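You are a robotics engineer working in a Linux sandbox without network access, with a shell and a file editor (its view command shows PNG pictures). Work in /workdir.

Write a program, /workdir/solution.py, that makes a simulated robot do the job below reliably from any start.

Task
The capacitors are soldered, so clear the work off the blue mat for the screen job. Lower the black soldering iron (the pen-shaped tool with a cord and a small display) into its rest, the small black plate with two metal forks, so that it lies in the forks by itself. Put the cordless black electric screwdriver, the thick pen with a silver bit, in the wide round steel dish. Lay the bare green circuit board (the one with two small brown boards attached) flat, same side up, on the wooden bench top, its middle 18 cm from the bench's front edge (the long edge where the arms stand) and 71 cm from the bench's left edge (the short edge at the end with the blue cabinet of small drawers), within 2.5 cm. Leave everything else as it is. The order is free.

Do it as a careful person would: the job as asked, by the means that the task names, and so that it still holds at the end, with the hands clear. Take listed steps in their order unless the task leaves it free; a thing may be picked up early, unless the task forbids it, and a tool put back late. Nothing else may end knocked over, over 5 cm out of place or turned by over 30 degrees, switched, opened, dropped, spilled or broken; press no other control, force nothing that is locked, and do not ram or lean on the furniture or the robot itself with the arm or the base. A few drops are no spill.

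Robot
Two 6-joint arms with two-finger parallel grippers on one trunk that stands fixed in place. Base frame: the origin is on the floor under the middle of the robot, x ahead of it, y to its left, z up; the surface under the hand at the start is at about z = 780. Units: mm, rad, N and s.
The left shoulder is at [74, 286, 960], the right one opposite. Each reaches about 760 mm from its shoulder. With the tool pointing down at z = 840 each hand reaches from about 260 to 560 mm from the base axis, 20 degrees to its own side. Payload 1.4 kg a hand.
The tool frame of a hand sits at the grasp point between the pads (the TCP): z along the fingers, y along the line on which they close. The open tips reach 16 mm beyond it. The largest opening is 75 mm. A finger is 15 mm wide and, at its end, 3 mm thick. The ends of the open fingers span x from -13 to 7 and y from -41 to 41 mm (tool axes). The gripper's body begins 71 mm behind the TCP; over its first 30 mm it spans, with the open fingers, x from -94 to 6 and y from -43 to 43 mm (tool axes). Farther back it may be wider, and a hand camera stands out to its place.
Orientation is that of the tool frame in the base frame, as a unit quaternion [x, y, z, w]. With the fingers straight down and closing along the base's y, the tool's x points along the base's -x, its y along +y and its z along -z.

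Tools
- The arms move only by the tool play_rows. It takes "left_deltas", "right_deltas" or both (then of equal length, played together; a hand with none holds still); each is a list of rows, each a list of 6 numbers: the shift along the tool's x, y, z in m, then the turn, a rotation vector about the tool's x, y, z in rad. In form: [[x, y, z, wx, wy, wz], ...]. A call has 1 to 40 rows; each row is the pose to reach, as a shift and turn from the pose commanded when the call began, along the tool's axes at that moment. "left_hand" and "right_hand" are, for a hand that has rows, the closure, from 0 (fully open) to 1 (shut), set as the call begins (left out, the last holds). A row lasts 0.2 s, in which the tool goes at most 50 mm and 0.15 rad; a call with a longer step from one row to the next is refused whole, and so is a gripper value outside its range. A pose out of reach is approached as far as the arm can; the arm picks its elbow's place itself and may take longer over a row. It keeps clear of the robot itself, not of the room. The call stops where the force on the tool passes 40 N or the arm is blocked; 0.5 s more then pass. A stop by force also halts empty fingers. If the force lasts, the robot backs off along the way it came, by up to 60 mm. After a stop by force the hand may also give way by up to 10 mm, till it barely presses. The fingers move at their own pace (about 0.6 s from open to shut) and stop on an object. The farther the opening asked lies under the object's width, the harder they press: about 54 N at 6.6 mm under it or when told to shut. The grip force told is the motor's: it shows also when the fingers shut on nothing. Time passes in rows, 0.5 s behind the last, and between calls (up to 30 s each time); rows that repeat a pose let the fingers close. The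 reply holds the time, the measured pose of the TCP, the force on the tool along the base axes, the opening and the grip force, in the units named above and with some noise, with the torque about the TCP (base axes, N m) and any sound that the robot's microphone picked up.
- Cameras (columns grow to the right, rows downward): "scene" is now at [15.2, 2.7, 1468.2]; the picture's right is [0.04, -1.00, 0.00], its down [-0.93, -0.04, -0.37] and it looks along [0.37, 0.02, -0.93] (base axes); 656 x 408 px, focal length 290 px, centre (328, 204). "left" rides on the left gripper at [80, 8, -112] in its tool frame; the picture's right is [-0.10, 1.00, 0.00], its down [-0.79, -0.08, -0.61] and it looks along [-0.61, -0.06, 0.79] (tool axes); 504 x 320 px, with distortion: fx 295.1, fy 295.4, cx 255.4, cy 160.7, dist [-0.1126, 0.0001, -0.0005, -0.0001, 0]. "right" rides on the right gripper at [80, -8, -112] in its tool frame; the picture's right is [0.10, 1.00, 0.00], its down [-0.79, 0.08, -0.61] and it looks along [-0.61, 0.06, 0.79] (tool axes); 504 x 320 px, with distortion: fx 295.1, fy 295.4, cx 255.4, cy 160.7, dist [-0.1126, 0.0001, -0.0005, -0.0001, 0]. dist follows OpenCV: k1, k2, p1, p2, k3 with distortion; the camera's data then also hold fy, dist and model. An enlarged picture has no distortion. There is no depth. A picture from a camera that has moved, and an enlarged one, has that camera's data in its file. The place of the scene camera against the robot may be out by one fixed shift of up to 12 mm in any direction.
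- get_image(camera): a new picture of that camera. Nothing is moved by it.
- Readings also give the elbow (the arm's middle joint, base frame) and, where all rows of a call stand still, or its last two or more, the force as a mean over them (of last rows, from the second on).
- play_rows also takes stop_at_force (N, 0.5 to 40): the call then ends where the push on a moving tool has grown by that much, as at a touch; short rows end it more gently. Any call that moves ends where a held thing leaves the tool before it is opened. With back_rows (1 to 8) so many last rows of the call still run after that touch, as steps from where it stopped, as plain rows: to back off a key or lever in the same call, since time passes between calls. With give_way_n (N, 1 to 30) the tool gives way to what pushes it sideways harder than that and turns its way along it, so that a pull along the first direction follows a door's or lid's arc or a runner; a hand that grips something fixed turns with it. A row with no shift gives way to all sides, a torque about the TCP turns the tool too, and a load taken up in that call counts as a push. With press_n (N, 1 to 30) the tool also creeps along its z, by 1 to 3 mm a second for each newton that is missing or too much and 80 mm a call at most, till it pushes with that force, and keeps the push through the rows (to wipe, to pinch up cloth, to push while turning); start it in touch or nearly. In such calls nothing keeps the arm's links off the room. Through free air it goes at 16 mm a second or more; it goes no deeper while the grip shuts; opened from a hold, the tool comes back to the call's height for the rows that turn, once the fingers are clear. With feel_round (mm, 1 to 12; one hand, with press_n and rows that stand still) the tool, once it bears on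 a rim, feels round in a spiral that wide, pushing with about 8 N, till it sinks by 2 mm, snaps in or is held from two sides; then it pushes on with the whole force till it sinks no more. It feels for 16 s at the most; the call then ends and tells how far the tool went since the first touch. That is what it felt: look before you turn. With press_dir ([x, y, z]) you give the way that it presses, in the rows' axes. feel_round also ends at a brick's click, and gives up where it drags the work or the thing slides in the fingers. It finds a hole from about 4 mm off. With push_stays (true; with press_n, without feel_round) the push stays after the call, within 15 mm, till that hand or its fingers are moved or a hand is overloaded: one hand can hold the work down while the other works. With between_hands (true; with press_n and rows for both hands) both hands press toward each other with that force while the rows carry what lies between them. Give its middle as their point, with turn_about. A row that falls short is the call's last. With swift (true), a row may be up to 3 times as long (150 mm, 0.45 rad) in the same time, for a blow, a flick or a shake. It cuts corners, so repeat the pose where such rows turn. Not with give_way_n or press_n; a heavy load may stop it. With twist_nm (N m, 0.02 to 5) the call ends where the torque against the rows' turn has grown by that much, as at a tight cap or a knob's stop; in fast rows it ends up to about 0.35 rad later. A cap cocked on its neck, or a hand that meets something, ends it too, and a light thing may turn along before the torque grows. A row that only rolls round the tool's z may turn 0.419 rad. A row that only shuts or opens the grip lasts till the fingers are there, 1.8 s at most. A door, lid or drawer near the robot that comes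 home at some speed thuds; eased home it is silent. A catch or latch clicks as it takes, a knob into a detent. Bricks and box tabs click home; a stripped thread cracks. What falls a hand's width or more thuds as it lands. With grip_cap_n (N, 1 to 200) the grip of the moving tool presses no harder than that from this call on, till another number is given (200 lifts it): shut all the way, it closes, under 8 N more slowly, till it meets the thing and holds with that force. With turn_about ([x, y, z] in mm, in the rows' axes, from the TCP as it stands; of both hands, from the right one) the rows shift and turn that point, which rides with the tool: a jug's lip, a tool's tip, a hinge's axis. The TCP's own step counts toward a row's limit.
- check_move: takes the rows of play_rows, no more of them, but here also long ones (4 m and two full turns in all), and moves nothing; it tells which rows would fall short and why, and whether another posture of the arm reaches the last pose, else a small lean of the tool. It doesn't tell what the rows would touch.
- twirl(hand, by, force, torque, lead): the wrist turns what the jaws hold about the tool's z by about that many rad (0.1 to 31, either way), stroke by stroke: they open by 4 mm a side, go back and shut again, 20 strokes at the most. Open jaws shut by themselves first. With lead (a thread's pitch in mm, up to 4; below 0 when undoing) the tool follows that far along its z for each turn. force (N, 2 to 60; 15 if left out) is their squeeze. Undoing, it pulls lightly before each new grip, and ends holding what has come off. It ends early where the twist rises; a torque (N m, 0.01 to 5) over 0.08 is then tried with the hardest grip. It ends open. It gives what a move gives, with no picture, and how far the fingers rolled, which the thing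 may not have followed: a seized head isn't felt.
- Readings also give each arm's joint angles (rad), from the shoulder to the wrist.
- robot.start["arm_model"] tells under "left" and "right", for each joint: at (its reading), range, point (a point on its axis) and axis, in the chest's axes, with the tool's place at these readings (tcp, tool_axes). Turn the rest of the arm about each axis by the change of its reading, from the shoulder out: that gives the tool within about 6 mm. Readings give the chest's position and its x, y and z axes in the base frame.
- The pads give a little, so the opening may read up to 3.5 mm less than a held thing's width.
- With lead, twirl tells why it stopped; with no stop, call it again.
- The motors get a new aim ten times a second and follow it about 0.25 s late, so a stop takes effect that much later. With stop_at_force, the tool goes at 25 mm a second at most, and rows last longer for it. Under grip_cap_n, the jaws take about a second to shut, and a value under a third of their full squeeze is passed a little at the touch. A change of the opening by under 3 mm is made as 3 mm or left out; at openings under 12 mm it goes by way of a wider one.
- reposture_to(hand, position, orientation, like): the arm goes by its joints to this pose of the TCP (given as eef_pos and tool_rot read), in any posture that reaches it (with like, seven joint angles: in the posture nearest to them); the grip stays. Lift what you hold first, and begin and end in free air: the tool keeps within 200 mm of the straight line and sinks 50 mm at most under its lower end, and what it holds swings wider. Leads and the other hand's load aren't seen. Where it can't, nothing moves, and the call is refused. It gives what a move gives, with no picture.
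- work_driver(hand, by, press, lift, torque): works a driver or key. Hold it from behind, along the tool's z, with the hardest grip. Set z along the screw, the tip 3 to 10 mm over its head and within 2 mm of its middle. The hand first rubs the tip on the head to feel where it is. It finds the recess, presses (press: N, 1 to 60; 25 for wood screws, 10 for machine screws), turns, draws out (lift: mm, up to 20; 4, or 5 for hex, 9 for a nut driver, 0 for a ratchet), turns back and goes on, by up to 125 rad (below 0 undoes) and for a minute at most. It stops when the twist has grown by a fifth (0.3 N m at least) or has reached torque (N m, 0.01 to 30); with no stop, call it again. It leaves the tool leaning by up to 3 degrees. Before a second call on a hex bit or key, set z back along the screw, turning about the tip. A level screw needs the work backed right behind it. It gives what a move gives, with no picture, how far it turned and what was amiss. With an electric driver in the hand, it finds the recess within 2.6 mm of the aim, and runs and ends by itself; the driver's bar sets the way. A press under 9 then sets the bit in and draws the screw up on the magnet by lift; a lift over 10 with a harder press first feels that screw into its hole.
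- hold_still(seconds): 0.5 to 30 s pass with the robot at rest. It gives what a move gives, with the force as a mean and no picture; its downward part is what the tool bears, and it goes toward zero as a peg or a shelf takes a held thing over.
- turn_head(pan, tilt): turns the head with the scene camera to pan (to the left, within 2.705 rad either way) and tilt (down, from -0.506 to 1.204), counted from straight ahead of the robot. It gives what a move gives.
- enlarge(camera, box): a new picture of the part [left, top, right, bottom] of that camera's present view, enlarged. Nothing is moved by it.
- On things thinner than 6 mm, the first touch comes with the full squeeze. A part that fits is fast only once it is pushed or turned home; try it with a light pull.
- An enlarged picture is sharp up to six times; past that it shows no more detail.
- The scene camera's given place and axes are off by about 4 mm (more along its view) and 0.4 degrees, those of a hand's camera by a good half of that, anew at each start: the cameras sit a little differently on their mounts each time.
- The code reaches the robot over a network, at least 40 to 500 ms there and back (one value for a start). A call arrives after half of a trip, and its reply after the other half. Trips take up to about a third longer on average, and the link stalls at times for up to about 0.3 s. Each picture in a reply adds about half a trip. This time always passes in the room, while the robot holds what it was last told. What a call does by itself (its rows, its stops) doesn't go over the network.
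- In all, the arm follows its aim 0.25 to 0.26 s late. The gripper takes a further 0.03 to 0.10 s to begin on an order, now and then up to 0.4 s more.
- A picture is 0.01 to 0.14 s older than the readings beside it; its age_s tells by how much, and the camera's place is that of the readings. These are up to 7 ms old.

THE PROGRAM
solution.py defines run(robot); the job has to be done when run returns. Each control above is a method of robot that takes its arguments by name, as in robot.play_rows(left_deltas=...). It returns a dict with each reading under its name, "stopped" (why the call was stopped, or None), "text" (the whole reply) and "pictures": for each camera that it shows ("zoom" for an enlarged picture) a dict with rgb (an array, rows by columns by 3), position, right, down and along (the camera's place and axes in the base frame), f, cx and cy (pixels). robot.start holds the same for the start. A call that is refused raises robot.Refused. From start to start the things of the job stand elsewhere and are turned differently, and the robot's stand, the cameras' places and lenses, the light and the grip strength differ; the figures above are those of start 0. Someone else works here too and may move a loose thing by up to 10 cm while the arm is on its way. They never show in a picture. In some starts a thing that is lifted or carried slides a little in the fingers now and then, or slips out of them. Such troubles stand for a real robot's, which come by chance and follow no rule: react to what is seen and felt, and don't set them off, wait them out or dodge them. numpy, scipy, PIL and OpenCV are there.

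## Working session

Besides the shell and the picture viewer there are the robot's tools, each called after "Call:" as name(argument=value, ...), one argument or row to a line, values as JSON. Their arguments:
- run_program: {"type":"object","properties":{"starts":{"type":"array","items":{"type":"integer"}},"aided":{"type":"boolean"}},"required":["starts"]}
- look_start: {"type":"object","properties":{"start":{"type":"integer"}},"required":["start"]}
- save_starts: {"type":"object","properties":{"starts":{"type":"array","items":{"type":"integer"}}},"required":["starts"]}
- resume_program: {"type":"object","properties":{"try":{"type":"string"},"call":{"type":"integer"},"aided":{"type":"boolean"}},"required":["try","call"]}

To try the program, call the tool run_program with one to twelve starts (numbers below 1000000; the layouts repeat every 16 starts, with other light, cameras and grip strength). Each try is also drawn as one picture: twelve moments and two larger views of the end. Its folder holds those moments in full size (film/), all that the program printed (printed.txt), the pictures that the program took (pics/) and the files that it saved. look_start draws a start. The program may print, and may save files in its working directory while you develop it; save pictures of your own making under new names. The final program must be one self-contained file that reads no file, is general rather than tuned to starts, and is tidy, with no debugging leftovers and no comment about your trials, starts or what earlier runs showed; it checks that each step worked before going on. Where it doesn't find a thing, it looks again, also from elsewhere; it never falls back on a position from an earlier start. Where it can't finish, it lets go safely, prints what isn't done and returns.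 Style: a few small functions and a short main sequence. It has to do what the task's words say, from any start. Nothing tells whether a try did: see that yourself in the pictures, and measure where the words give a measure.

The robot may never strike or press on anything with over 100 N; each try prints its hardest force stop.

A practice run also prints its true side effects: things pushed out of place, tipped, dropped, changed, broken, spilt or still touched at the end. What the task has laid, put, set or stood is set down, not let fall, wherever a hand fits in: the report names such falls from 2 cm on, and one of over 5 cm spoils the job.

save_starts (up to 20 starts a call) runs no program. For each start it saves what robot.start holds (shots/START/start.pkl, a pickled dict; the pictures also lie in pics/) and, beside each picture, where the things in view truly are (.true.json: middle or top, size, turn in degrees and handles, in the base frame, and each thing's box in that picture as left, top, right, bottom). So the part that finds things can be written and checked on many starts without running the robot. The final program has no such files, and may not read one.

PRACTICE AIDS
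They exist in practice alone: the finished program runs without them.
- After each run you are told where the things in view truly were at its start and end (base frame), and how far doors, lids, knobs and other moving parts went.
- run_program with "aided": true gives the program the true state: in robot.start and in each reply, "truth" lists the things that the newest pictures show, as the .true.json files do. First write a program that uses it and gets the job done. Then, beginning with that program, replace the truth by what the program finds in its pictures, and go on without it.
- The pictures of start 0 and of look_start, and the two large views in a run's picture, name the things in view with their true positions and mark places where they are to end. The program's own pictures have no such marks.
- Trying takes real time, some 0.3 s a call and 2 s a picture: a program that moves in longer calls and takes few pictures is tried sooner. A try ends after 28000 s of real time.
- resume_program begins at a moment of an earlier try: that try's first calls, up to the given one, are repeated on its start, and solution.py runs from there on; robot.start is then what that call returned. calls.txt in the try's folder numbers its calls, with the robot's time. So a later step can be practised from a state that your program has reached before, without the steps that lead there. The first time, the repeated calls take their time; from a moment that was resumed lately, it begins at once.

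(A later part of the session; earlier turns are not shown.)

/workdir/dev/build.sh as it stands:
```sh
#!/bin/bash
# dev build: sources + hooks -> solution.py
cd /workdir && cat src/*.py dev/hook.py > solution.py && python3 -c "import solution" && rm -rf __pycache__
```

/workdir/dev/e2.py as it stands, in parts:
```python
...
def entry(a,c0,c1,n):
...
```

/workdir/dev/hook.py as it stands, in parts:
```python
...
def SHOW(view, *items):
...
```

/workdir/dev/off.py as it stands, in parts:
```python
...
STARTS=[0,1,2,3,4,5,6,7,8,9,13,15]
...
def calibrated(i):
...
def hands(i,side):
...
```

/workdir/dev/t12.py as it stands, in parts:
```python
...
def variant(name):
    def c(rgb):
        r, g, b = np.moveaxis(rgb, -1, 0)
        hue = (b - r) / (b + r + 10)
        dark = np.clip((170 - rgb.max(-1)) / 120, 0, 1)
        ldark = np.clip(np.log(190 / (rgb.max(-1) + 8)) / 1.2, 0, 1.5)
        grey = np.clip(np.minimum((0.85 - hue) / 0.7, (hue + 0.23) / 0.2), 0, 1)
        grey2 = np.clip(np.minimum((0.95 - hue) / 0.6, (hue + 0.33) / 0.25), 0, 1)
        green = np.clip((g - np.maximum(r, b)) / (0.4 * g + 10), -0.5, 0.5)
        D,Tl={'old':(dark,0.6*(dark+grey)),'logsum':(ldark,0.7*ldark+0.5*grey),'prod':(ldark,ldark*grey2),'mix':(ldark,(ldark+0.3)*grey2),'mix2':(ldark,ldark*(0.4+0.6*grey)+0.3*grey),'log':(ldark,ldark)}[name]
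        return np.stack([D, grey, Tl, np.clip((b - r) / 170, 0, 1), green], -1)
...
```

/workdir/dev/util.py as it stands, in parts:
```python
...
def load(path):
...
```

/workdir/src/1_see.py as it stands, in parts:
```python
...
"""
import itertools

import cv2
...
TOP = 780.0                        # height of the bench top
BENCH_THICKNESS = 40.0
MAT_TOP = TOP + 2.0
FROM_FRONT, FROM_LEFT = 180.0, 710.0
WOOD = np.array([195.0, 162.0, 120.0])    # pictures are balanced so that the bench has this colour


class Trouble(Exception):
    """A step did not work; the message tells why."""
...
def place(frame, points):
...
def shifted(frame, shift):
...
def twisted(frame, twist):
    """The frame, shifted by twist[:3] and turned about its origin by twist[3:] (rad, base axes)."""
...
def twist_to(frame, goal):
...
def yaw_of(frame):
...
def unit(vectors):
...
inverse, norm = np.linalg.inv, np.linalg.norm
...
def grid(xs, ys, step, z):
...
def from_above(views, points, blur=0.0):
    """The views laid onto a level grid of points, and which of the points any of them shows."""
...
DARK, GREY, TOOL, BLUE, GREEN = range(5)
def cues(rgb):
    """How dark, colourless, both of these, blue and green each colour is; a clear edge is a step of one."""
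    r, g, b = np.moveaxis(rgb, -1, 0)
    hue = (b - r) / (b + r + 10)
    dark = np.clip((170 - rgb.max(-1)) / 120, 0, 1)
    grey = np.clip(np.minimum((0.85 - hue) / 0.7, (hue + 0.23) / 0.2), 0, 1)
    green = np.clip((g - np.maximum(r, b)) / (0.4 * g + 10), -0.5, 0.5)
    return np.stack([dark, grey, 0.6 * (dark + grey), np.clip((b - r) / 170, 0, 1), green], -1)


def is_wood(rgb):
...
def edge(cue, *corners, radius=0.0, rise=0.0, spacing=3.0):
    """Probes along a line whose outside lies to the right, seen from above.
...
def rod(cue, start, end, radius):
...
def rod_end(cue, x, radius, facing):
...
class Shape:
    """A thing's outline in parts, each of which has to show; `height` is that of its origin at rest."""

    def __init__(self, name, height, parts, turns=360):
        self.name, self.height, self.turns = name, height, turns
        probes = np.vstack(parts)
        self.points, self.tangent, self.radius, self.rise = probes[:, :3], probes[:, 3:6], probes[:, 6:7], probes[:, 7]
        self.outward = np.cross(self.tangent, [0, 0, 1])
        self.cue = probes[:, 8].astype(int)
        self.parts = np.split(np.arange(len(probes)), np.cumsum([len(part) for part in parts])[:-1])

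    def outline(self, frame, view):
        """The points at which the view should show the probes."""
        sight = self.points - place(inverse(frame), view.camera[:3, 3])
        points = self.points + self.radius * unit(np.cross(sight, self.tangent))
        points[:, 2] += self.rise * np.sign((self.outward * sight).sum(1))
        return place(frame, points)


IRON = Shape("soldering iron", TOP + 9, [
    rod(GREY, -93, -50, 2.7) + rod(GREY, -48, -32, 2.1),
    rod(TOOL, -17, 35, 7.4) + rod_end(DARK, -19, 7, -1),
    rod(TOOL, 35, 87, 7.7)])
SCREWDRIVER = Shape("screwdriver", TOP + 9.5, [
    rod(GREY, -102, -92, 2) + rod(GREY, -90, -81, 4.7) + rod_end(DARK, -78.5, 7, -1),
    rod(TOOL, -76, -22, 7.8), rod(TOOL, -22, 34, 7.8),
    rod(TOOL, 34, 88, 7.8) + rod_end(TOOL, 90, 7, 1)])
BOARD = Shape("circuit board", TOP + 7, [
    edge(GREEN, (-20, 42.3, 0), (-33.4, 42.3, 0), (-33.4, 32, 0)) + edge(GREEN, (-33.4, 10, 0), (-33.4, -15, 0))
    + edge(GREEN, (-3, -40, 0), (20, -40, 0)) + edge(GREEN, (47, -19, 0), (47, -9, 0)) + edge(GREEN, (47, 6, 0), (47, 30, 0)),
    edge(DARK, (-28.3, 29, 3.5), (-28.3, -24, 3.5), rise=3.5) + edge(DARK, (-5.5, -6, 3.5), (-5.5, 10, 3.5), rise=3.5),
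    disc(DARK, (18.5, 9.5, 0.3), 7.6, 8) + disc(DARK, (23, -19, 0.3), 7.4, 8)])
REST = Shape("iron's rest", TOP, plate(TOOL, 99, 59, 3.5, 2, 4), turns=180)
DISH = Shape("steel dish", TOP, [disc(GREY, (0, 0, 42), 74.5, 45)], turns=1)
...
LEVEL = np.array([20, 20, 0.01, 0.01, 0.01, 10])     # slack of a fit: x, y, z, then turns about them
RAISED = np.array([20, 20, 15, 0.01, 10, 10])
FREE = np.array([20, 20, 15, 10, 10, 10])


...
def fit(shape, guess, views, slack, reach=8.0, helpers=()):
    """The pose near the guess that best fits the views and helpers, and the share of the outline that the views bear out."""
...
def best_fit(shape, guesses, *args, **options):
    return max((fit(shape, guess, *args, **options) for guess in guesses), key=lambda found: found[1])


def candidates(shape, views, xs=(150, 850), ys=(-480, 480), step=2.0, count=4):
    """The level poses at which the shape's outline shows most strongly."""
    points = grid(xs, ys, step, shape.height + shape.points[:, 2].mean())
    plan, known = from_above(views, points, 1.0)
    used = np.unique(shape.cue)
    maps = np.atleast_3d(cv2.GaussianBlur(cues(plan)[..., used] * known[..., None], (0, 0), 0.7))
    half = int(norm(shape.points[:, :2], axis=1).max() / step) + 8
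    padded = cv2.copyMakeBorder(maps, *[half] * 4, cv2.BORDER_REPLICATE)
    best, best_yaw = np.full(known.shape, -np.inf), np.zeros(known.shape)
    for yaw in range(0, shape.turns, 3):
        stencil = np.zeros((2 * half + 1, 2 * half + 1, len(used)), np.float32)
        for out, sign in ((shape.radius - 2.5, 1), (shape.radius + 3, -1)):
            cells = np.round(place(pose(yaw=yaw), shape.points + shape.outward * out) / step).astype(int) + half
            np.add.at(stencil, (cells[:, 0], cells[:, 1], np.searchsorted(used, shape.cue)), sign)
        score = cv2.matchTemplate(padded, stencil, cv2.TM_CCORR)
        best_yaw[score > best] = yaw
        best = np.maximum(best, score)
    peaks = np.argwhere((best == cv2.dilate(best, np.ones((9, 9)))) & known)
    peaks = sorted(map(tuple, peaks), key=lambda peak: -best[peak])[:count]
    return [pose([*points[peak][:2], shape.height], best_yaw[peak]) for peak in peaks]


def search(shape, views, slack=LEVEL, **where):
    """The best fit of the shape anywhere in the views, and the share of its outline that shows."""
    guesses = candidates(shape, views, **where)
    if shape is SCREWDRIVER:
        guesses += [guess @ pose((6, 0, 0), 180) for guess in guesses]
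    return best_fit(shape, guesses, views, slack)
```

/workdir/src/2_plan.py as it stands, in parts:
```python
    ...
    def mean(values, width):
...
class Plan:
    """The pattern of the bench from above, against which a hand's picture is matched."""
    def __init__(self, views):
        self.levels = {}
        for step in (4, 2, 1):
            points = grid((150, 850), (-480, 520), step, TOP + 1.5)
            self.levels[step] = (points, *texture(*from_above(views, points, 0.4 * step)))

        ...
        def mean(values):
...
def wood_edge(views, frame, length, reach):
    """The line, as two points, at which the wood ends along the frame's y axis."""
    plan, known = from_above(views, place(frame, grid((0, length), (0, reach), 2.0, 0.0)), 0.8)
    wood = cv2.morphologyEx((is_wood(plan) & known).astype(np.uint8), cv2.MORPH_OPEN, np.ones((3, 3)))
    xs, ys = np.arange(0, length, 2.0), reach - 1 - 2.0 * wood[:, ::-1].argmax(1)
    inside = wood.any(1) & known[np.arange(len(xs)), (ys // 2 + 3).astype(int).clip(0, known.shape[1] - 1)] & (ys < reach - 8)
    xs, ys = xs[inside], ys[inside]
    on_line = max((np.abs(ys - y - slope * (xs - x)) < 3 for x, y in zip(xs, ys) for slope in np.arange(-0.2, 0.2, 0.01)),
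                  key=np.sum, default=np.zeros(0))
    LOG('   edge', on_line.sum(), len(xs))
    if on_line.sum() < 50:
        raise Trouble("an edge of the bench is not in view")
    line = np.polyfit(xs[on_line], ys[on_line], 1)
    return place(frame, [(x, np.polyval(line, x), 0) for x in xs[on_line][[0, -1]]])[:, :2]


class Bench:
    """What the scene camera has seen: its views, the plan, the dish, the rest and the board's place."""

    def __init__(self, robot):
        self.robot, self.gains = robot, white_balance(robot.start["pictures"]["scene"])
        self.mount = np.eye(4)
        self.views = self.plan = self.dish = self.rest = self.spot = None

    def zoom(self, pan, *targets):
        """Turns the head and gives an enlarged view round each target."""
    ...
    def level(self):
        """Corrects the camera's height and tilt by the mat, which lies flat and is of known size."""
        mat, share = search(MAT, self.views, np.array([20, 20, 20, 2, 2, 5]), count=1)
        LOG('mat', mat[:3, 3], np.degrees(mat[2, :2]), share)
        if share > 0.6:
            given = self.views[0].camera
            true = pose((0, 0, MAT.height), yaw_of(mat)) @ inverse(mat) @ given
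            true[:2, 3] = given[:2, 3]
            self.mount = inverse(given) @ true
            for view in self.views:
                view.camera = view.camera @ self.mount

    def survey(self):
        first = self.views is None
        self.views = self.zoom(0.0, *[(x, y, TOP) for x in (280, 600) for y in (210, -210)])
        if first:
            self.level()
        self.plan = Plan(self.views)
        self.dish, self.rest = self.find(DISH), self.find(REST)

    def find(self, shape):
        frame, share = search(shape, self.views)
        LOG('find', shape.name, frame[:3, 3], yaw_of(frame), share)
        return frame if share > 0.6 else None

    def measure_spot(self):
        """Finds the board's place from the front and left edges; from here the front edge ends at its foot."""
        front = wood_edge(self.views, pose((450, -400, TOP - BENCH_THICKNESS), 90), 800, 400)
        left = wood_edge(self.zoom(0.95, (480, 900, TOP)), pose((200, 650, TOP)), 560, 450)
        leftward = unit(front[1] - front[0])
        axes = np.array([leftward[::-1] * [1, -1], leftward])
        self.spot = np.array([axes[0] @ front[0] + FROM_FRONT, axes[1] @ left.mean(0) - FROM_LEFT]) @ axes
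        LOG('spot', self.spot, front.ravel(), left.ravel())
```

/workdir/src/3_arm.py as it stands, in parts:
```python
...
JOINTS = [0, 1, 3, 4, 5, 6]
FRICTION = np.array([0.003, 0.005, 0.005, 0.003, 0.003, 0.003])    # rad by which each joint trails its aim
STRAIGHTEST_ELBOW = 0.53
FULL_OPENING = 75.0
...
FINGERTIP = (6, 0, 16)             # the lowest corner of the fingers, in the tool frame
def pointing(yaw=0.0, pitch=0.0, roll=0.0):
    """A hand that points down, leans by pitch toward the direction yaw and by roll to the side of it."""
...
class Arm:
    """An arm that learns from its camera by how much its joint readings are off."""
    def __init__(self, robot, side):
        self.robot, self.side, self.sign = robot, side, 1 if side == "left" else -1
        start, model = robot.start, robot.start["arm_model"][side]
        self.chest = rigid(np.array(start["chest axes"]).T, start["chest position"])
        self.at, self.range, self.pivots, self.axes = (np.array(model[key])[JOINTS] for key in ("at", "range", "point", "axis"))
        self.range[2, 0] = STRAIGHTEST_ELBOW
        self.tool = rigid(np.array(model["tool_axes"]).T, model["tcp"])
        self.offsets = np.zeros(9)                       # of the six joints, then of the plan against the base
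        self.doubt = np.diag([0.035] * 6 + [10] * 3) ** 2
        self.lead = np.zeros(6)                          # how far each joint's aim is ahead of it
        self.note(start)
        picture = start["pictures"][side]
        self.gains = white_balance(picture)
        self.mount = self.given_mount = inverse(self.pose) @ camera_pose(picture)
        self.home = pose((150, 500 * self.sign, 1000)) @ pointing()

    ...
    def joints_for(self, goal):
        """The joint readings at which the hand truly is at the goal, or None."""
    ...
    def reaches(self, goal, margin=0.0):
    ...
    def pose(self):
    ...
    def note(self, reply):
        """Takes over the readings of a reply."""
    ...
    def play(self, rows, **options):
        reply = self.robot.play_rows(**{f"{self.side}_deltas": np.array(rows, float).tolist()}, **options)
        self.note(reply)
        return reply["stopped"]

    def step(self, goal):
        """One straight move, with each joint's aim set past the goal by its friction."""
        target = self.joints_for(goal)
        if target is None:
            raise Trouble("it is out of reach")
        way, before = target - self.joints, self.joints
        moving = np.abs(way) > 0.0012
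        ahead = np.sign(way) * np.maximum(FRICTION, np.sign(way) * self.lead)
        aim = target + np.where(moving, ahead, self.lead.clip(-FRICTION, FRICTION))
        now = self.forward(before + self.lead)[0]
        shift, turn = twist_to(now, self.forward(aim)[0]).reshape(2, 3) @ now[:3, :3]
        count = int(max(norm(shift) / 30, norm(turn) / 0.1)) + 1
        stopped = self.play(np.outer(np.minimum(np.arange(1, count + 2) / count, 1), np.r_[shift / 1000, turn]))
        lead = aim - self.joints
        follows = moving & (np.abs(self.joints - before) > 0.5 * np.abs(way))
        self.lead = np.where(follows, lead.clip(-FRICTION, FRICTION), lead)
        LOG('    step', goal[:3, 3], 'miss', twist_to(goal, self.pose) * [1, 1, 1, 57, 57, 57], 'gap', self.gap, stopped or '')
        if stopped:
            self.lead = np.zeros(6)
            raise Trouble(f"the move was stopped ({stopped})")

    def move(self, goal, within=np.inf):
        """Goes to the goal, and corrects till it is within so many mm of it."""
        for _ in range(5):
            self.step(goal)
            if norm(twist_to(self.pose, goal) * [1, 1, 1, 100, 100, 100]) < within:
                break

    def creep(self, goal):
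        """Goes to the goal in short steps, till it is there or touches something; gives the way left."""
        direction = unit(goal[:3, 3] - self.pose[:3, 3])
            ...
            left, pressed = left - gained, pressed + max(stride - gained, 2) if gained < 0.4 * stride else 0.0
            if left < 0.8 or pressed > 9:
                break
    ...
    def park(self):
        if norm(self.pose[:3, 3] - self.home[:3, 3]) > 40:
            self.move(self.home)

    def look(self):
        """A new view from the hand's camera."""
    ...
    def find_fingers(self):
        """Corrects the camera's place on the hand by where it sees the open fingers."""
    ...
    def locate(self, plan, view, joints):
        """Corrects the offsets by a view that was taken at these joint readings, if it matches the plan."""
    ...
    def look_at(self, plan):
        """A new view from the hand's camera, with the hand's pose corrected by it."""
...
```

```bash
cd /workdir && cp -r src src_v1 && python3 - <<'EOF'
import re
def sub(path, old, new, count=1):
    s=open(path).read(); assert old in s, (path, old); open(path,'w').write(s.replace(old,new,count))
p='src/1_see.py'
sub(p,"import itertools\n","import contextlib\nimport itertools\n")
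sub(p,"BENCH_THICKNESS = 40.0\nMAT_TOP = TOP + 2.0\n","")
sub(p,"dark = np.clip((170 - rgb.max(-1)) / 120, 0, 1)","dark = np.clip(np.log(190 / (rgb.max(-1) + 8)) / 1.2, 0, 1.5)")
sub(p,"0.6 * (dark + grey)","0.7 * dark + 0.5 * grey")
sub(p,"FREE = np.array([20, 20, 15, 10, 10, 10])\n","")
sub(p,'''def search(shape, views, slack=LEVEL, **where):
    """The best fit of the shape anywhere in the views, and the share of its outline that shows."""
    guesses = candidates(shape, views, **where)
''','''def search(shape, views, slack=LEVEL):
    """The best fit of the shape anywhere in the views, and the share of its outline that shows."""
    guesses = candidates(shape, views)
''')
sub(p,'''def candidates(shape, views, xs=(150, 850), ys=(-480, 480), step=2.0, count=4):''','''def candidates(shape, views, step=2.0, count=4):''')
sub(p,"points = grid(xs, ys, step, shape.height","points = grid(*WORK_AREA, step, shape.height")
sub(p,"FROM_FRONT, FROM_LEFT = 180.0, 710.0\n","FROM_FRONT, FROM_LEFT = 180.0, 710.0\nWORK_AREA = (150, 850), (-480, 520)\n")
sub(p,"for guess in guesses), key=lambda found: found[1])","for guess in guesses), key=lambda found: found[1], default=(None, 0))")
p='src/2_plan.py'
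sub(p,"grid((150, 850), (-480, 520), step, TOP + 1.5)","grid(*WORK_AREA, step, TOP + 1.5)")
sub(p,"    wood = cv2.morphologyEx((is_wood(plan) & known).astype(np.uint8)","    r, g, b = np.moveaxis(plan, -1, 0)\n    wood = cv2.morphologyEx(((r - b > 0.15 * (r + b + 10)) & (r > g)).astype(np.uint8)")
sub(p,"np.array([20, 20, 20, 2, 2, 5]), count=1)","np.array([20, 20, 20, 2, 2, 5]))")
s=open(p).read()
s=s[:s.index("    def survey(self):")]+'''    def survey(self):
        first = not self.views
        self.views = self.zoom(0.0, *[(x, y, TOP) for x in (280, 600) for y in (210, -210)])
        if first:
            self.level()
        self.plan, self.found = Plan(self.views), {}

    def find(self, shape, views=None):
        """The thing's pose, or None.  Without views it is looked for once in those of the last survey."""
        if views or shape not in self.found:
            frame, share = search(shape, views or self.views)
            LOG('find', shape.name, frame[:3, 3], yaw_of(frame), share)
            self.found[shape] = frame if share > shape.enough else None
        return self.found[shape]

    def measure_spot(self):
        """Finds the board's place from the front and left edges."""
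        front = wood_edge(self.views, pose((450, -400, TOP), 90), 800, 400)
        left = wood_edge(self.zoom(0.95, (480, 900, TOP)), pose((200, 650, TOP)), 560, 450)
        leftward = unit(front[1] - front[0])
        axes = np.array([leftward[::-1] * [1, -1], leftward])
        self.spot = np.array([axes[0] @ front[0] + FROM_FRONT, axes[1] @ left.mean(0) - FROM_LEFT]) @ axes
        LOG('spot', self.spot, front.ravel(), left.ravel())
'''
s=s.replace("self.views = self.plan = self.dish = self.rest = self.spot = None","self.views, self.found, self.plan, self.spot = [], {}, None, None")
s=s.replace("its views, the plan, the dish, the rest and the board's place.","its views, the plan, the things and the board's place.")
open(p,'w').write(s)
p='src/1_see.py'
sub(p,'''    """A thing's outline in parts, each of which has to show; `height` is that of its origin at rest."""

    def __init__(self, name, height, parts, turns=360):
        self.name, self.height, self.turns = name, height, turns
''','''    """A thing's outline in parts, `enough` of which has to show; `height` is that of its origin at rest."""

    def __init__(self, name, height, parts, turns=360, enough=0.6):
        self.name, self.height, self.turns, self.enough = name, height, turns, enough
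''')
sub(p,"rod(TOOL, 35, 87, 7.7)])","rod(TOOL, 35, 87, 7.7)], enough=0.45)")
sub(p,"rod_end(TOOL, 90, 7, 1)])","rod_end(TOOL, 90, 7, 1)], enough=0.45)")

p='src/3_arm.py'
sub(p,"[0.003, 0.005, 0.005, 0.003, 0.003, 0.003]","[0.002, 0.009, 0.006, 0.003, 0.003, 0.004]")
sub(p,'''        reply = self.robot.play_rows(**{f"{self.side}_deltas": np.array(rows, float).tolist()}, **options)
        self.note(reply)
''','''        try:
            reply = self.robot.play_rows(**{f"{self.side}_deltas": np.array(rows, float).tolist()}, **options)
        except self.robot.Refused as why:
            raise Trouble(f"a move was refused ({why})") from why
        self.note(reply)
''')
sub(p,'''        count = int(max(norm(shift) / 30, norm(turn) / 0.1)) + 1
        stopped = self.play(np.outer(np.minimum(np.arange(1, count + 2) / count, 1), np.r_[shift / 1000, turn]))
''','''        count = min(int(max(norm(shift) / 20, norm(turn) / 0.07, norm(shift) ** 0.5 / 1.5)) + 1, 39)
        eased = np.sin(np.linspace(0, np.pi / 2, count + 1)[1:]) ** 2
        stopped = self.play(np.outer([*eased, 1], np.r_[shift / 1000, turn]))
''')
sub(p,'''    def move(self, goal, within=np.inf):
        """Goes to the goal, and corrects till it is within so many mm of it."""
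        for _ in range(5):
            self.step(goal)
            if norm(twist_to(self.pose, goal) * [1, 1, 1, 100, 100, 100]) < within:
                break
''','''    def move(self, goal):
        """Goes to the goal, and corrects if it ends far off."""
        for _ in range(3):
            self.step(goal)
            if norm(twist_to(self.pose, goal) * [1, 1, 1, 100, 100, 100]) < 5:
                break
''')
sub(p,"if left < 0.8 or pressed > 9:","if left < 1.2 or pressed > 9:")
sub(p,"            self.move(self.home)","            self.step(self.home)")
EOF
cat > src/4_job.py <<'EOF'


# ---------------------------------------------------------------- where the things go

FORK_TOP, IN_FORKS = TOP + 44, 32.0          # the second is the height of the iron's axis over the bench
DISH_RADIUS = 75.0
BOARD_CORNERS = [(47, -42), (47, 44), (-34, 44), (-80, 8), (-104, -48), (47, -42)]      # with the brown boards


def clearance(bench, points, holders=(DISH, REST)):
    """How far outside the dish and the rest the nearest of the points lies, seen from above."""
    gaps = [norm(np.atleast_2d(points)[:, :2] - bench.find(holder)[:2, 3], axis=1).min() - (DISH_RADIUS if holder is DISH else 60)
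            for holder in holders if bench.find(holder) is not None]
    return min(gaps, default=np.inf)


def board_rim(frame):
    return place(frame, np.array(edge(GREEN, *[(x, y, 0) for x, y in BOARD_CORNERS], spacing=8))[:, :3])


def board_goals(bench, frame):
    """Poses at the board's place that keep it off other things, the least turned first."""
    if bench.spot is None:
        bench.measure_spot()
    points = place(pose((*bench.spot, TOP)), grid((-150, 150), (-150, 150), 1.0, 0.0))
    free = is_wood(from_above(bench.views, points, 1.0)[0]).astype(np.uint8)
    cv2.fillConvexPoly(free, (board_rim(frame @ np.diag([1.15, 1.15, 1, 1]))[:, :2] - bench.spot + 150)[:, ::-1].astype(np.int32), 1)
    room = cv2.distanceTransform(cv2.morphologyEx(free, cv2.MORPH_CLOSE, np.ones((7, 7))), cv2.DIST_L2, 3)
    goals = []
    for turn, shift in itertools.product(range(-180, 180, 15), [(0, 0), (8, 0), (-8, 0), (0, 8), (0, -8)]):
        goal = pose((*(bench.spot + shift), BOARD.height - 2), yaw_of(frame) + turn)
        cells = (board_rim(goal)[:, :2] - bench.spot + 150).astype(int)
        gap = min(room[cells[:, 0], cells[:, 1]].min(), clearance(bench, board_rim(goal)), 15)
        if gap > 2:
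            goals.append((abs(turn) / 30 + norm(shift) / 2 - gap, goal))
    return [goal for _, goal in sorted(goals, key=lambda entry: entry[0])]


def iron_goals(bench, frame):
    """The pose with the handle on both forks, the cord staying on its side and the tip clear of the dish."""
    rest = max((bench.find(REST) @ pose(yaw=turn) for turn in (0, 180)), key=lambda turned: turned[:3, 0] @ frame[:3, 0])
    goals = [rest @ pose((along, 0, IN_FORKS)) for along in (-26, -23, -20, -17)]
    return [max(goals, key=lambda goal: min(clearance(bench, place(goal, (-107, 0, 0)), [DISH]), 10))]


def leaning_in(dish, yaw):
    """The screwdriver, which is longer than the dish is wide, with its rear end on the bottom and its front on the rim."""
    return pose(dish[:3, 3], yaw) @ pose((58, 0, 17.5), pitch=15) @ pose((-91.5, 0, 0))


def screwdriver_goals(bench, frame):
    """Poses in the dish whose overhanging bit is clear of the rest and the iron, the least turned first."""
    goals = [leaning_in(bench.find(DISH), yaw_of(frame) + turn) for turn in sorted(range(-180, 180, 15), key=abs)]
    return [goal for goal in goals if clearance(bench, place(goal, (-109, 0, 0)), [REST]) > 10]


# ---------------------------------------------------------------- whether they are there

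def board_is_placed(bench):
    frame = bench.find(BOARD)
    return frame is not None and bench.spot is not None and norm(frame[:2, 3] - bench.spot) < 14


def iron_is_placed(bench):
    rest = bench.find(REST)
    if rest is None:
        return False
    guesses = [rest @ pose(yaw=turn) @ pose((along, 0, IN_FORKS)) for turn in (0, 180) for along in (-38, -26, -14)]
    frame, share = best_fit(IRON, guesses, bench.views, LEVEL)
    forks = place(inverse(frame) @ rest, [(-36, 0, 0), (36, 0, 0)])
    LOG('iron placed?', forks.ravel(), share)
    return share > 0.38 and np.abs(forks[:, 1]).max() < 7 and -35 < forks[:, 0].min() < 12


def screwdriver_is_placed(bench):
    dish = bench.find(DISH)
    if dish is None:
        return False
    frame, share = best_fit(SCREWDRIVER, [leaning_in(dish, yaw) for yaw in range(0, 360, 10)], bench.views, RAISED / 3, 10)
    LOG('screwdriver placed?', frame[:3, 3], yaw_of(frame), np.degrees(np.arcsin(frame[2, 0])), share)
    return share > 0.38 and clearance(bench, frame[:3, 3], [DISH]) < -15


# ---------------------------------------------------------------- picking and placing

class Job:
    """One thing to move.  The fingertips go to `spot` in its frame, close across `width` and open to `opening`."""

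    def __init__(self, shape, holder, spot, width, opening, goals, is_placed):
        self.shape, self.holder, self.spot, self.width, self.opening = shape, holder, spot, width, opening
        self.goals, self.is_placed = goals, is_placed
        self.round = shape is not BOARD

    def hold(self, turn, pitch, roll):
        """The hand's pose in the thing's frame."""
        fingertip = pose(self.spot, turn + (0 if self.round else 90)) @ pose((-5, 0, 0))
        return fingertip @ pointing(0, pitch, roll) @ inverse(pose(FINGERTIP))

    def is_held(self, arm):
        return self.width - 5 < arm.gap < self.width + 4


JOBS = [Job(BOARD, None, (-17.4, 3, 1), 22, 37, board_goals, board_is_placed),
        Job(IRON, REST, (14, 0, -8.5), 15, 28, iron_goals, iron_is_placed),
        Job(SCREWDRIVER, DISH, (20, 0, -6.5), 16, 32, screwdriver_goals, screwdriver_is_placed)]
TRIES = 5


def require(condition, otherwise):
    if not condition:
        raise Trouble(otherwise)


def look_for(arms, bench, shape):
    """The thing's pose from the survey or, failing that, from the hands' cameras over the bench."""
    for x, arm in itertools.product((430, 300), arms):
        if bench.find(shape) is None:
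            arm.step(pose((x, 120 * arm.sign, TOP + 200)) @ pointing(-25 * arm.sign, 25))
            arm.grip(FULL_OPENING)
            bench.find(shape, [arm.look_at(bench.plan)])
            arm.park()
    require(bench.find(shape) is not None, f"the {shape.name} was not found")
    return bench.find(shape)


def backed(hand, by):
    """The hand drawn back so that its camera has in view what the fingers would grip."""
    return hand @ pose((0.25 * max(by - 25, 0), 0, -by))


def can_work(arm, bench, hand):
    """Whether the arm reaches the pose and the air above it, with its camera clear of the things on the bench."""
    camera = (hand @ arm.mount)[:3, 3]
    if camera[2] < TOP + 52 or np.hypot(max(clearance(bench, camera), 0), max(camera[2] - FORK_TOP, 0)) < 30:
        return False
    return arm.reaches(hand, 0.08) and arm.reaches(shifted(hand, (0, 0, 55)), 0.02) and arm.reaches(backed(hand, 70), 0.02)


def choose_grip(arms, bench, job, frame):
    """The arm and the most upright grip with which the thing can be both taken and put down, and where it goes."""
    goals = job.goals(bench, frame)
    require(goals, "its place is not free")
    rolls = (0, 8, -8, 16, -16, 24, -24) if job.round else (0,)
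    grips = sorted(itertools.product((0, 180), range(4, 47, 3), rolls),
                   key=lambda grip: abs(grip[1] - 10) + 1.5 * abs(grip[2]) + 30 * (job.round and not grip[0]))
    for (turn, pitch, roll), arm in itertools.product(grips, arms):
        if can_work(arm, bench, frame @ job.hold(turn, pitch, roll)):
            for goal in goals:
                if can_work(arm, bench, goal @ job.hold(turn, pitch, 0)):
                    LOG('choose', arm.side, turn, pitch, roll, goal[:3, 3], yaw_of(goal))
                    return arm, (turn, pitch, roll), goal
    raise Trouble("no hand reaches it")


def raised_guesses(frame, camera):
    """Poses that look like the given one from the camera, with either end lifted."""
    ends = place(frame, [(-80, 0, 0), (80, 0, 0)])
    rays = (camera[:3, 3] - ends) / (camera[2, 3] - ends[:, 2:])
    for lifts in itertools.product((0, 18, 36), repeat=2):
        front, rear = ends + rays * np.array(lifts)[:, None]
        x, y, z = unit(rear - front)
        yield pose((front + rear) / 2, np.degrees(np.arctan2(y, x)), -np.degrees(np.arcsin(z)))


def sight(arm, bench, job, frame, grip):
    """Brings the hand over the thing and gives its pose as both cameras see it."""
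    arm.step(backed(frame @ job.hold(*grip), 85))
    arm.grip(job.opening)
    view = arm.look_at(bench.plan)
    guesses = raised_guesses(frame, bench.views[0].camera) if job.round else [frame]
    frame, share = best_fit(job.shape, guesses, [view], RAISED if job.round else LEVEL, helpers=bench.views)
    LOG('sight', frame[:3, 3], yaw_of(frame), np.degrees(np.arcsin(frame[2, 0])), share); SHOW(view, job.shape, frame)
    require(share > job.shape.enough, "it is not where it was seen")
    return frame


def take(arm, bench, job, frame, grip):
    """Closes the fingers on the thing, after a last look from just above it; gives the thing's pose."""
    for by in (55, 38, 27):
        arm.step(backed(frame @ job.hold(*grip), by))
    view = arm.look_at(bench.plan)
    frame, share = fit(job.shape, frame, [view], LEVEL * [0.02 if job.round else 1, 1, 1, 1, 1, 1], 6)
    LOG('near', frame[:3, 3], yaw_of(frame), share); SHOW(view, job.shape, frame)
    require(share > job.shape.enough, "it is not where it was seen")
    arm.move(backed(frame @ job.hold(*grip), 22))
    require(arm.creep(frame @ job.hold(*grip)) < 4.5, "the fingers met something on their way down")
    SHOW(arm.look(), job.shape, frame)
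    arm.step(arm.pose)
    arm.grip(0)
    require(job.is_held(arm), "it is not between the fingers")
    return frame


def carry(arm, bench, job, held, goal):
    """Lifts the thing and brings it level over the goal, no higher than the things on the way call for."""
    start = arm.pose @ held
    way = [board_rim(twisted(start, part * twist_to(start, goal))) for part in np.linspace(0, 1, 9)]
    height = TOP + 35 if not job.round and clearance(bench, np.vstack(way)) > 12 else FORK_TOP + 22
    for stop in (shifted(start, (0, 0, 18)), *(pose((*end[:2, 3], height), yaw_of(end)) for end in (start, goal))):
        require(job.is_held(arm), "it has slipped out of the fingers")
        arm.move(stop @ inverse(held))


def check_over_goal(arm, bench, job, held):
    """Makes sure that the dish or rest is still below; gives the thing's pose in the tool frame as it is now."""
    view = arm.look_at(bench.plan)
    if job.holder:
        holder, share = fit(job.holder, bench.find(job.holder), [view], LEVEL / 4)
        LOG('holder', twist_to(bench.find(job.holder), holder) * [1, 1, 1, 57, 57, 57], share); SHOW(view, job.holder, holder)
        require(share > 0.4 and norm(holder[:3, 3] - bench.find(job.holder)[:3, 3]) < 8, f"the {job.holder.name} has been moved")
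    slack = np.array([1, 0.01, 1, 0.01, 1, 0.01] if job.round else [0.01, 1, 1, 1, 0.01, 0.01])
    frame, share = fit(job.shape, arm.pose @ held, [view], slack)
    LOG('in hand', twist_to(np.eye(4), inverse(arm.pose @ held) @ frame) * [1, 1, 1, 57, 57, 57], share); SHOW(view, job.shape, frame)
    return inverse(arm.pose) @ frame if share > 0.6 else held


def deliver(arm, bench, job, source, held, goal):
    """Lowers the held thing onto its goal or, if that cannot be done, back onto where it came from."""
    try:
        carry(arm, bench, job, held, goal)
        hand = goal @ inverse(check_over_goal(arm, bench, job, held))
        arm.move(shifted(hand, (0, 0, 22)))
        left = arm.creep(shifted(hand, (0, 0, -12)))
        LOG('put down: height', left - 12); SHOW(arm.look(), job.shape, arm.pose @ held)
        require(job.is_held(arm), "it has slipped out of the fingers")
        require(3 < left < 24, "it did not come to rest at the height of its place")
    except Trouble:
        with contextlib.suppress(Trouble):
            carry(arm, bench, job, held, source)
        if job.is_held(arm):
            arm.creep(shifted(arm.pose, (0, 0, -90)))
        raise


def withdraw(arm, job):
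    """Lets go, draws the fingers out and parks the hand."""
    with contextlib.suppress(Trouble):
        arm.step(arm.pose)
    arm.grip(job.opening)
    hand = arm.pose
    for stop in (backed(hand, 7), backed(hand, 25), shifted(backed(hand, 25), (0, 0, 45))):
        with contextlib.suppress(Trouble):
            arm.step(stop)
    SHOW(arm.look())
    arm.park()


def transfer(arms, bench, job):
    if job.holder:
        look_for(arms, bench, job.holder)
    frame = look_for(arms, bench, job.shape)
    arm, grip, _ = choose_grip(arms, bench, job, frame)
    try:
        frame = sight(arm, bench, job, frame, grip)
        _, grip, goal = choose_grip([arm], bench, job, frame)
        frame = take(arm, bench, job, frame, grip)
        deliver(arm, bench, job, frame, inverse(job.hold(*grip[:2], 0)), goal)
    finally:
        withdraw(arm, job)


def prepare(robot):
    """Moves the arms out of the scene camera's view, surveys the bench and calibrates both hands."""
    arms, bench = [Arm(robot, "right"), Arm(robot, "left")], Bench(robot)
    first = [(arm.view(robot.start["pictures"][arm.side]), arm.joints) for arm in arms]
    for arm in arms:
        arm.park()
        arm.find_fingers()
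    bench.survey()
    for arm, (view, joints) in zip(arms, first):
        arm.locate(bench.plan, view, joints)
    return arms, bench


def run(robot):
    arms, bench = prepare(robot)
    done, tried = [], []
    while job := next((job for job in JOBS if job not in done and tried.count(job) < TRIES), None):
        tried.append(job)
        try:
            transfer(arms, bench, job)
            done.append(job)
        except Trouble as why:
            LOG('TROUBLE', why)
            print(f"The {job.shape.name} needs another try: {why}.")
        bench.survey()
        done = [job for job in done if job.is_placed(bench)]
        LOG('DONE', [job.shape.name for job in done])
    for job in JOBS:
        if job not in done and not job.is_placed(bench):
            print(f"Not done: the {job.shape.name} is not in its place.")
EOF
cat > dev/t8.py <<'EOF'
exec(open('/workdir/dev/off.py').read())
LOG=lambda *a: print(*a) if a[0] in('choose',) else None
class R: pass
r=R(); r.start=pickle.load(open('/workdir/shots/0/start.pkl','rb'))
arms=[Arm(r,'right'),Arm(r,'left')]
for i in STARTS:
    V,T,o=calibrated(i); b=Bench(r); b.views=V[:4]; b.spot=np.array([355,140])+o[:2]
    b.found={DISH:pose([*T['steel parts dish']['centre'][:2],TOP]),REST:pose([410+o[0],-220+o[1],TOP],-90)}
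    print(i,o,b.found[DISH][:2,3],wood_edge(V[:4], pose((450, -400, TOP), 90), 800, 400).ravel())
    for job,f in zip(JOBS,(pose([560+o[0],37+o[1],787],-55),pose([519+o[0],-100+o[1],797],-89,-7.8),pose([552+o[0],-124+o[1],790],-135))):
        t=time.time()
        try:
            a,g,goal=choose_grip(arms,b,job,f); print('      q',a.joints_for(f@job.hold(*g)),a.joints_for(goal@job.hold(*g[:2],0)),'%.1fs'%(time.time()-t))
        except Trouble as e: print(e)
print(arms[0].range.T,arms[1].range.T)
EOF
python3 dev/t8.py
```

```text
0 [0. 0. 0.] [344. -48.] [ 178.79 -400.    179.1   398.  ]
choose right 0 31 0 [355. 140. 785.] -55.0
      q [0.62 1.16 0.78 0.66 1.58 0.01] [1.05 0.86 1.35 0.43 1.79 0.39] 0.3s
choose right 180 13 0 [ 410. -203.  812.] -89.99999999999999
      q [ 0.44  1.08  0.86  1.17  1.49 -1.15] [ 0.24  0.47  1.88  0.74  1.35 -1.32] 0.0s
choose right 180 10 0 [365.48 -26.52 821.18] -135.0
      q [ 0.34  1.1   0.86  1.03  1.5  -0.44] [ 0.72  0.38  2.04  0.29  1.54 -0.06] 0.0s
1 [ 0. 50.  0.] [265.  17.] [ 180.97 -400.    178.34  398.  ]
choose left 0 19 0 [355. 190. 785.] -55.0
      q [0.41 1.12 0.8  1.05 1.85 0.99] [0.36 0.27 2.27 0.41 1.84 0.95] 0.2s
choose right 180 10 -8 [ 410. -144.  812.] -89.99999999999999
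      q [ 0.56  1.07  0.9   1.04  1.61 -1.05] [ 0.42  0.54  1.77  0.76  1.41 -1.15] 0.1s
choose right 180 16 0 [286.48  38.48 821.18] -135.0
      q [ 0.41  1.05  0.95  0.88  1.47 -0.36] [1.02 0.31 2.17 0.13 1.69 0.21] 0.0s
2 [ 0. 50.  0.] [259. -62.] [ 177.43 -400.    179.59  398.  ]
choose left 0 19 0 [355. 190. 785.] -55.0
      q [0.41 1.12 0.8  1.05 1.85 0.99] [0.36 0.27 2.27 0.41 1.84 0.95] 0.2s
choose right 180 10 -8 [ 410. -144.  812.] -89.99999999999999
      q [ 0.56  1.07  0.9   1.04  1.61 -1.05] [ 0.42  0.54  1.77  0.76  1.41 -1.15] 0.1s
choose right 180 16 0 [280.48 -40.52 821.18] -135.0
      q [ 0.41  1.05  0.95  0.88  1.47 -0.36] [0.89 0.08 2.46 0.06 1.62 0.09] 0.0s
3 [ 0. 50.  0.] [323.  -4.] [ 176.27 -400.    179.16  398.  ]
choose left 0 19 0 [355. 190. 785.] -55.0
      q [0.41 1.12 0.8  1.05 1.85 0.99] [0.36 0.27 2.27 0.41 1.84 0.95] 0.2s
choose right 180 10 -8 [ 410. -144.  812.] -89.99999999999999
      q [ 0.56  1.07  0.9   1.04  1.61 -1.05] [ 0.42  0.54  1.77  0.76  1.41 -1.15] 0.1s
choose right 180 16 0 [344.48  17.48 821.18] -135.0
      q [ 0.41  1.05  0.95  0.88  1.47 -0.36] [0.85 0.36 2.1  0.14 1.6  0.06] 0.0s
4 [ 0. 50.  0.] [248.  18.] [ 177.93 -400.    179.43  398.  ]
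choose left 0 19 0 [355. 190. 785.] -55.0
      q [0.41 1.12 0.8  1.05 1.85 0.99] [0.36 0.27 2.27 0.41 1.84 0.95] 0.2s
choose right 180 10 -8 [ 410. -144.  812.] -89.99999999999999
      q [ 0.56  1.07  0.9   1.04  1.61 -1.05] [ 0.42  0.54  1.77  0.76  1.41 -1.15] 0.1s
choose right 180 16 0 [269.48  39.48 821.18] -135.0
      q [ 0.41  1.05  0.95  0.88  1.47 -0.36] [1.07 0.29 2.2  0.13 1.72 0.25] 0.0s
5 [  0. 100.   0.] [314.  65.] [ 179.58 -400.    180.75  398.  ]
choose left 0 13 0 [355. 240. 785.] -55.0
      q [0.29 1.1  0.84 1.07 1.75 0.88] [0.14 0.27 2.26 0.44 1.73 0.74] 0.2s
choose right 180 19 -8 [410. -94. 812.] -89.99999999999999
      q [ 0.6   1.11  0.82  1.    1.48 -1.02] [ 0.46  0.55  1.75  0.68  1.28 -1.08] 0.2s
choose right 180 19 0 [335.48  86.48 821.18] -135.0
      q [ 0.49  1.1   0.85  0.87  1.48 -0.28] [0.99 0.49 1.92 0.14 1.68 0.17] 0.1s
6 [50.  0.  0.] [305. -57.] [ 217.97 -400.    219.37  398.  ]
choose right 0 40 0 [405. 140. 785.] -55.0
      q [ 0.57  1.21  0.75  0.48  1.55 -0.03] [0.99 0.86 1.44 0.19 1.81 0.29] 0.4s
choose right 180 19 -8 [ 460. -194.  812.] -89.99999999999999
      q [ 0.38  1.1   0.83  1.02  1.43 -1.23] [ 0.19  0.62  1.63  0.83  1.25 -1.38] 0.2s
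choose right 180 22 0 [326.48 -35.52 821.18] -135.0
      q [ 0.27  1.1   0.87  0.84  1.39 -0.48] [ 0.78  0.15  2.44 -0.1   1.57 -0.  ] 0.1s
7 [  0. 100.   0.] [261. -20.] [ 180.47 -400.    180.95  398.  ]
choose left 0 13 0 [355. 240. 785.] -55.0
      q [0.29 1.1  0.84 1.07 1.75 0.88] [0.14 0.27 2.26 0.44 1.73 0.74] 0.2s
choose right 180 19 -8 [410. -94. 812.] -89.99999999999999
      q [ 0.6   1.11  0.82  1.    1.48 -1.02] [ 0.46  0.55  1.75  0.68  1.28 -1.08] 0.2s
choose right 180 19 0 [282.48   1.48 821.18] -135.0
      q [ 0.49  1.1   0.85  0.87  1.48 -0.28] [0.98 0.18 2.38 0.   1.68 0.16] 0.1s
8 [  0. 100.   0.] [251. -79.] [ 176.86 -400.    177.65  398.  ]
choose left 0 13 0 [355. 240. 785.] -55.0
      q [0.29 1.1  0.84 1.07 1.75 0.88] [0.14 0.27 2.26 0.44 1.73 0.74] 0.2s
choose right 180 19 -8 [410. -94. 812.] -89.99999999999999
      q [ 0.6   1.11  0.82  1.    1.48 -1.02] [ 0.46  0.55  1.75  0.68  1.28 -1.08] 0.1s
choose right 180 19 0 [272.48 -57.52 821.18] -135.0
      q [ 0.49  1.1   0.85  0.87  1.48 -0.28] [ 0.87 -0.01  2.59 -0.03  1.62  0.07] 0.0s
9 [ 0. 50.  0.] [282.  16.] [ 176.32 -400.    179.51  398.  ]
choose left 0 19 0 [355. 190. 785.] -55.0
      q [0.41 1.12 0.8  1.05 1.85 0.99] [0.36 0.27 2.27 0.41 1.84 0.95] 0.2s
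choose right 180 10 -8 [ 410. -144.  812.] -89.99999999999999
      q [ 0.56  1.07  0.9   1.04  1.61 -1.05] [ 0.42  0.54  1.77  0.76  1.41 -1.15] 0.1s
choose right 180 16 0 [303.48  37.48 821.18] -135.0
      q [ 0.41  1.05  0.95  0.88  1.47 -0.36] [0.98 0.34 2.14 0.14 1.67 0.17] 0.0s
13 [0. 0. 0.] [260. -73.] [ 179.31 -400.    178.59  398.  ]
choose right 0 31 0 [355. 140. 785.] -55.0
      q [0.62 1.16 0.78 0.66 1.58 0.01] [1.05 0.86 1.35 0.43 1.79 0.39] 0.3s
choose right 180 13 0 [ 410. -194.  812.] -89.99999999999999
      q [ 0.44  1.08  0.86  1.17  1.49 -1.15] [ 0.26  0.48  1.87  0.74  1.35 -1.3 ] 0.0s
choose right 180 10 0 [281.48 -51.52 821.18] -135.0
      q [ 0.34  1.1   0.86  1.03  1.5  -0.44] [0.85 0.12 2.37 0.21 1.6  0.06] 0.0s
15 [0. 0. 0.] [285. -35.] [ 178.97 -400.    179.48  398.  ]
choose right 0 31 0 [355. 140. 785.] -55.0
      q [0.62 1.16 0.78 0.66 1.58 0.01] [1.05 0.86 1.35 0.43 1.79 0.39] 0.3s
choose right 180 13 0 [ 410. -194.  812.] -89.99999999999999
      q [ 0.44  1.08  0.86  1.17  1.49 -1.15] [ 0.26  0.48  1.87  0.74  1.35 -1.3 ] 0.0s
choose right 180 10 0 [306.48 -13.52 821.18] -135.0
      q [ 0.34  1.1   0.86  1.03  1.5  -0.44] [0.87 0.27 2.18 0.25 1.61 0.08] 0.0s
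[[-2.58 -1.54  0.53 -1.54  0.03 -2.06]
 [ 3.02  2.06  3.05  1.54  3.11  2.06]] [[-2.58 -1.54  0.53 -1.54  0.03 -2.06]
 [ 3.02  2.06  3.05  1.54  3.11  2.06]]
```

```bash
cd /workdir && sed -i 's/1.5 \* abs(grip\[2\])/2 * abs(grip[2])/' src/4_job.py && dev/build.sh
```

```text
(no output)
```

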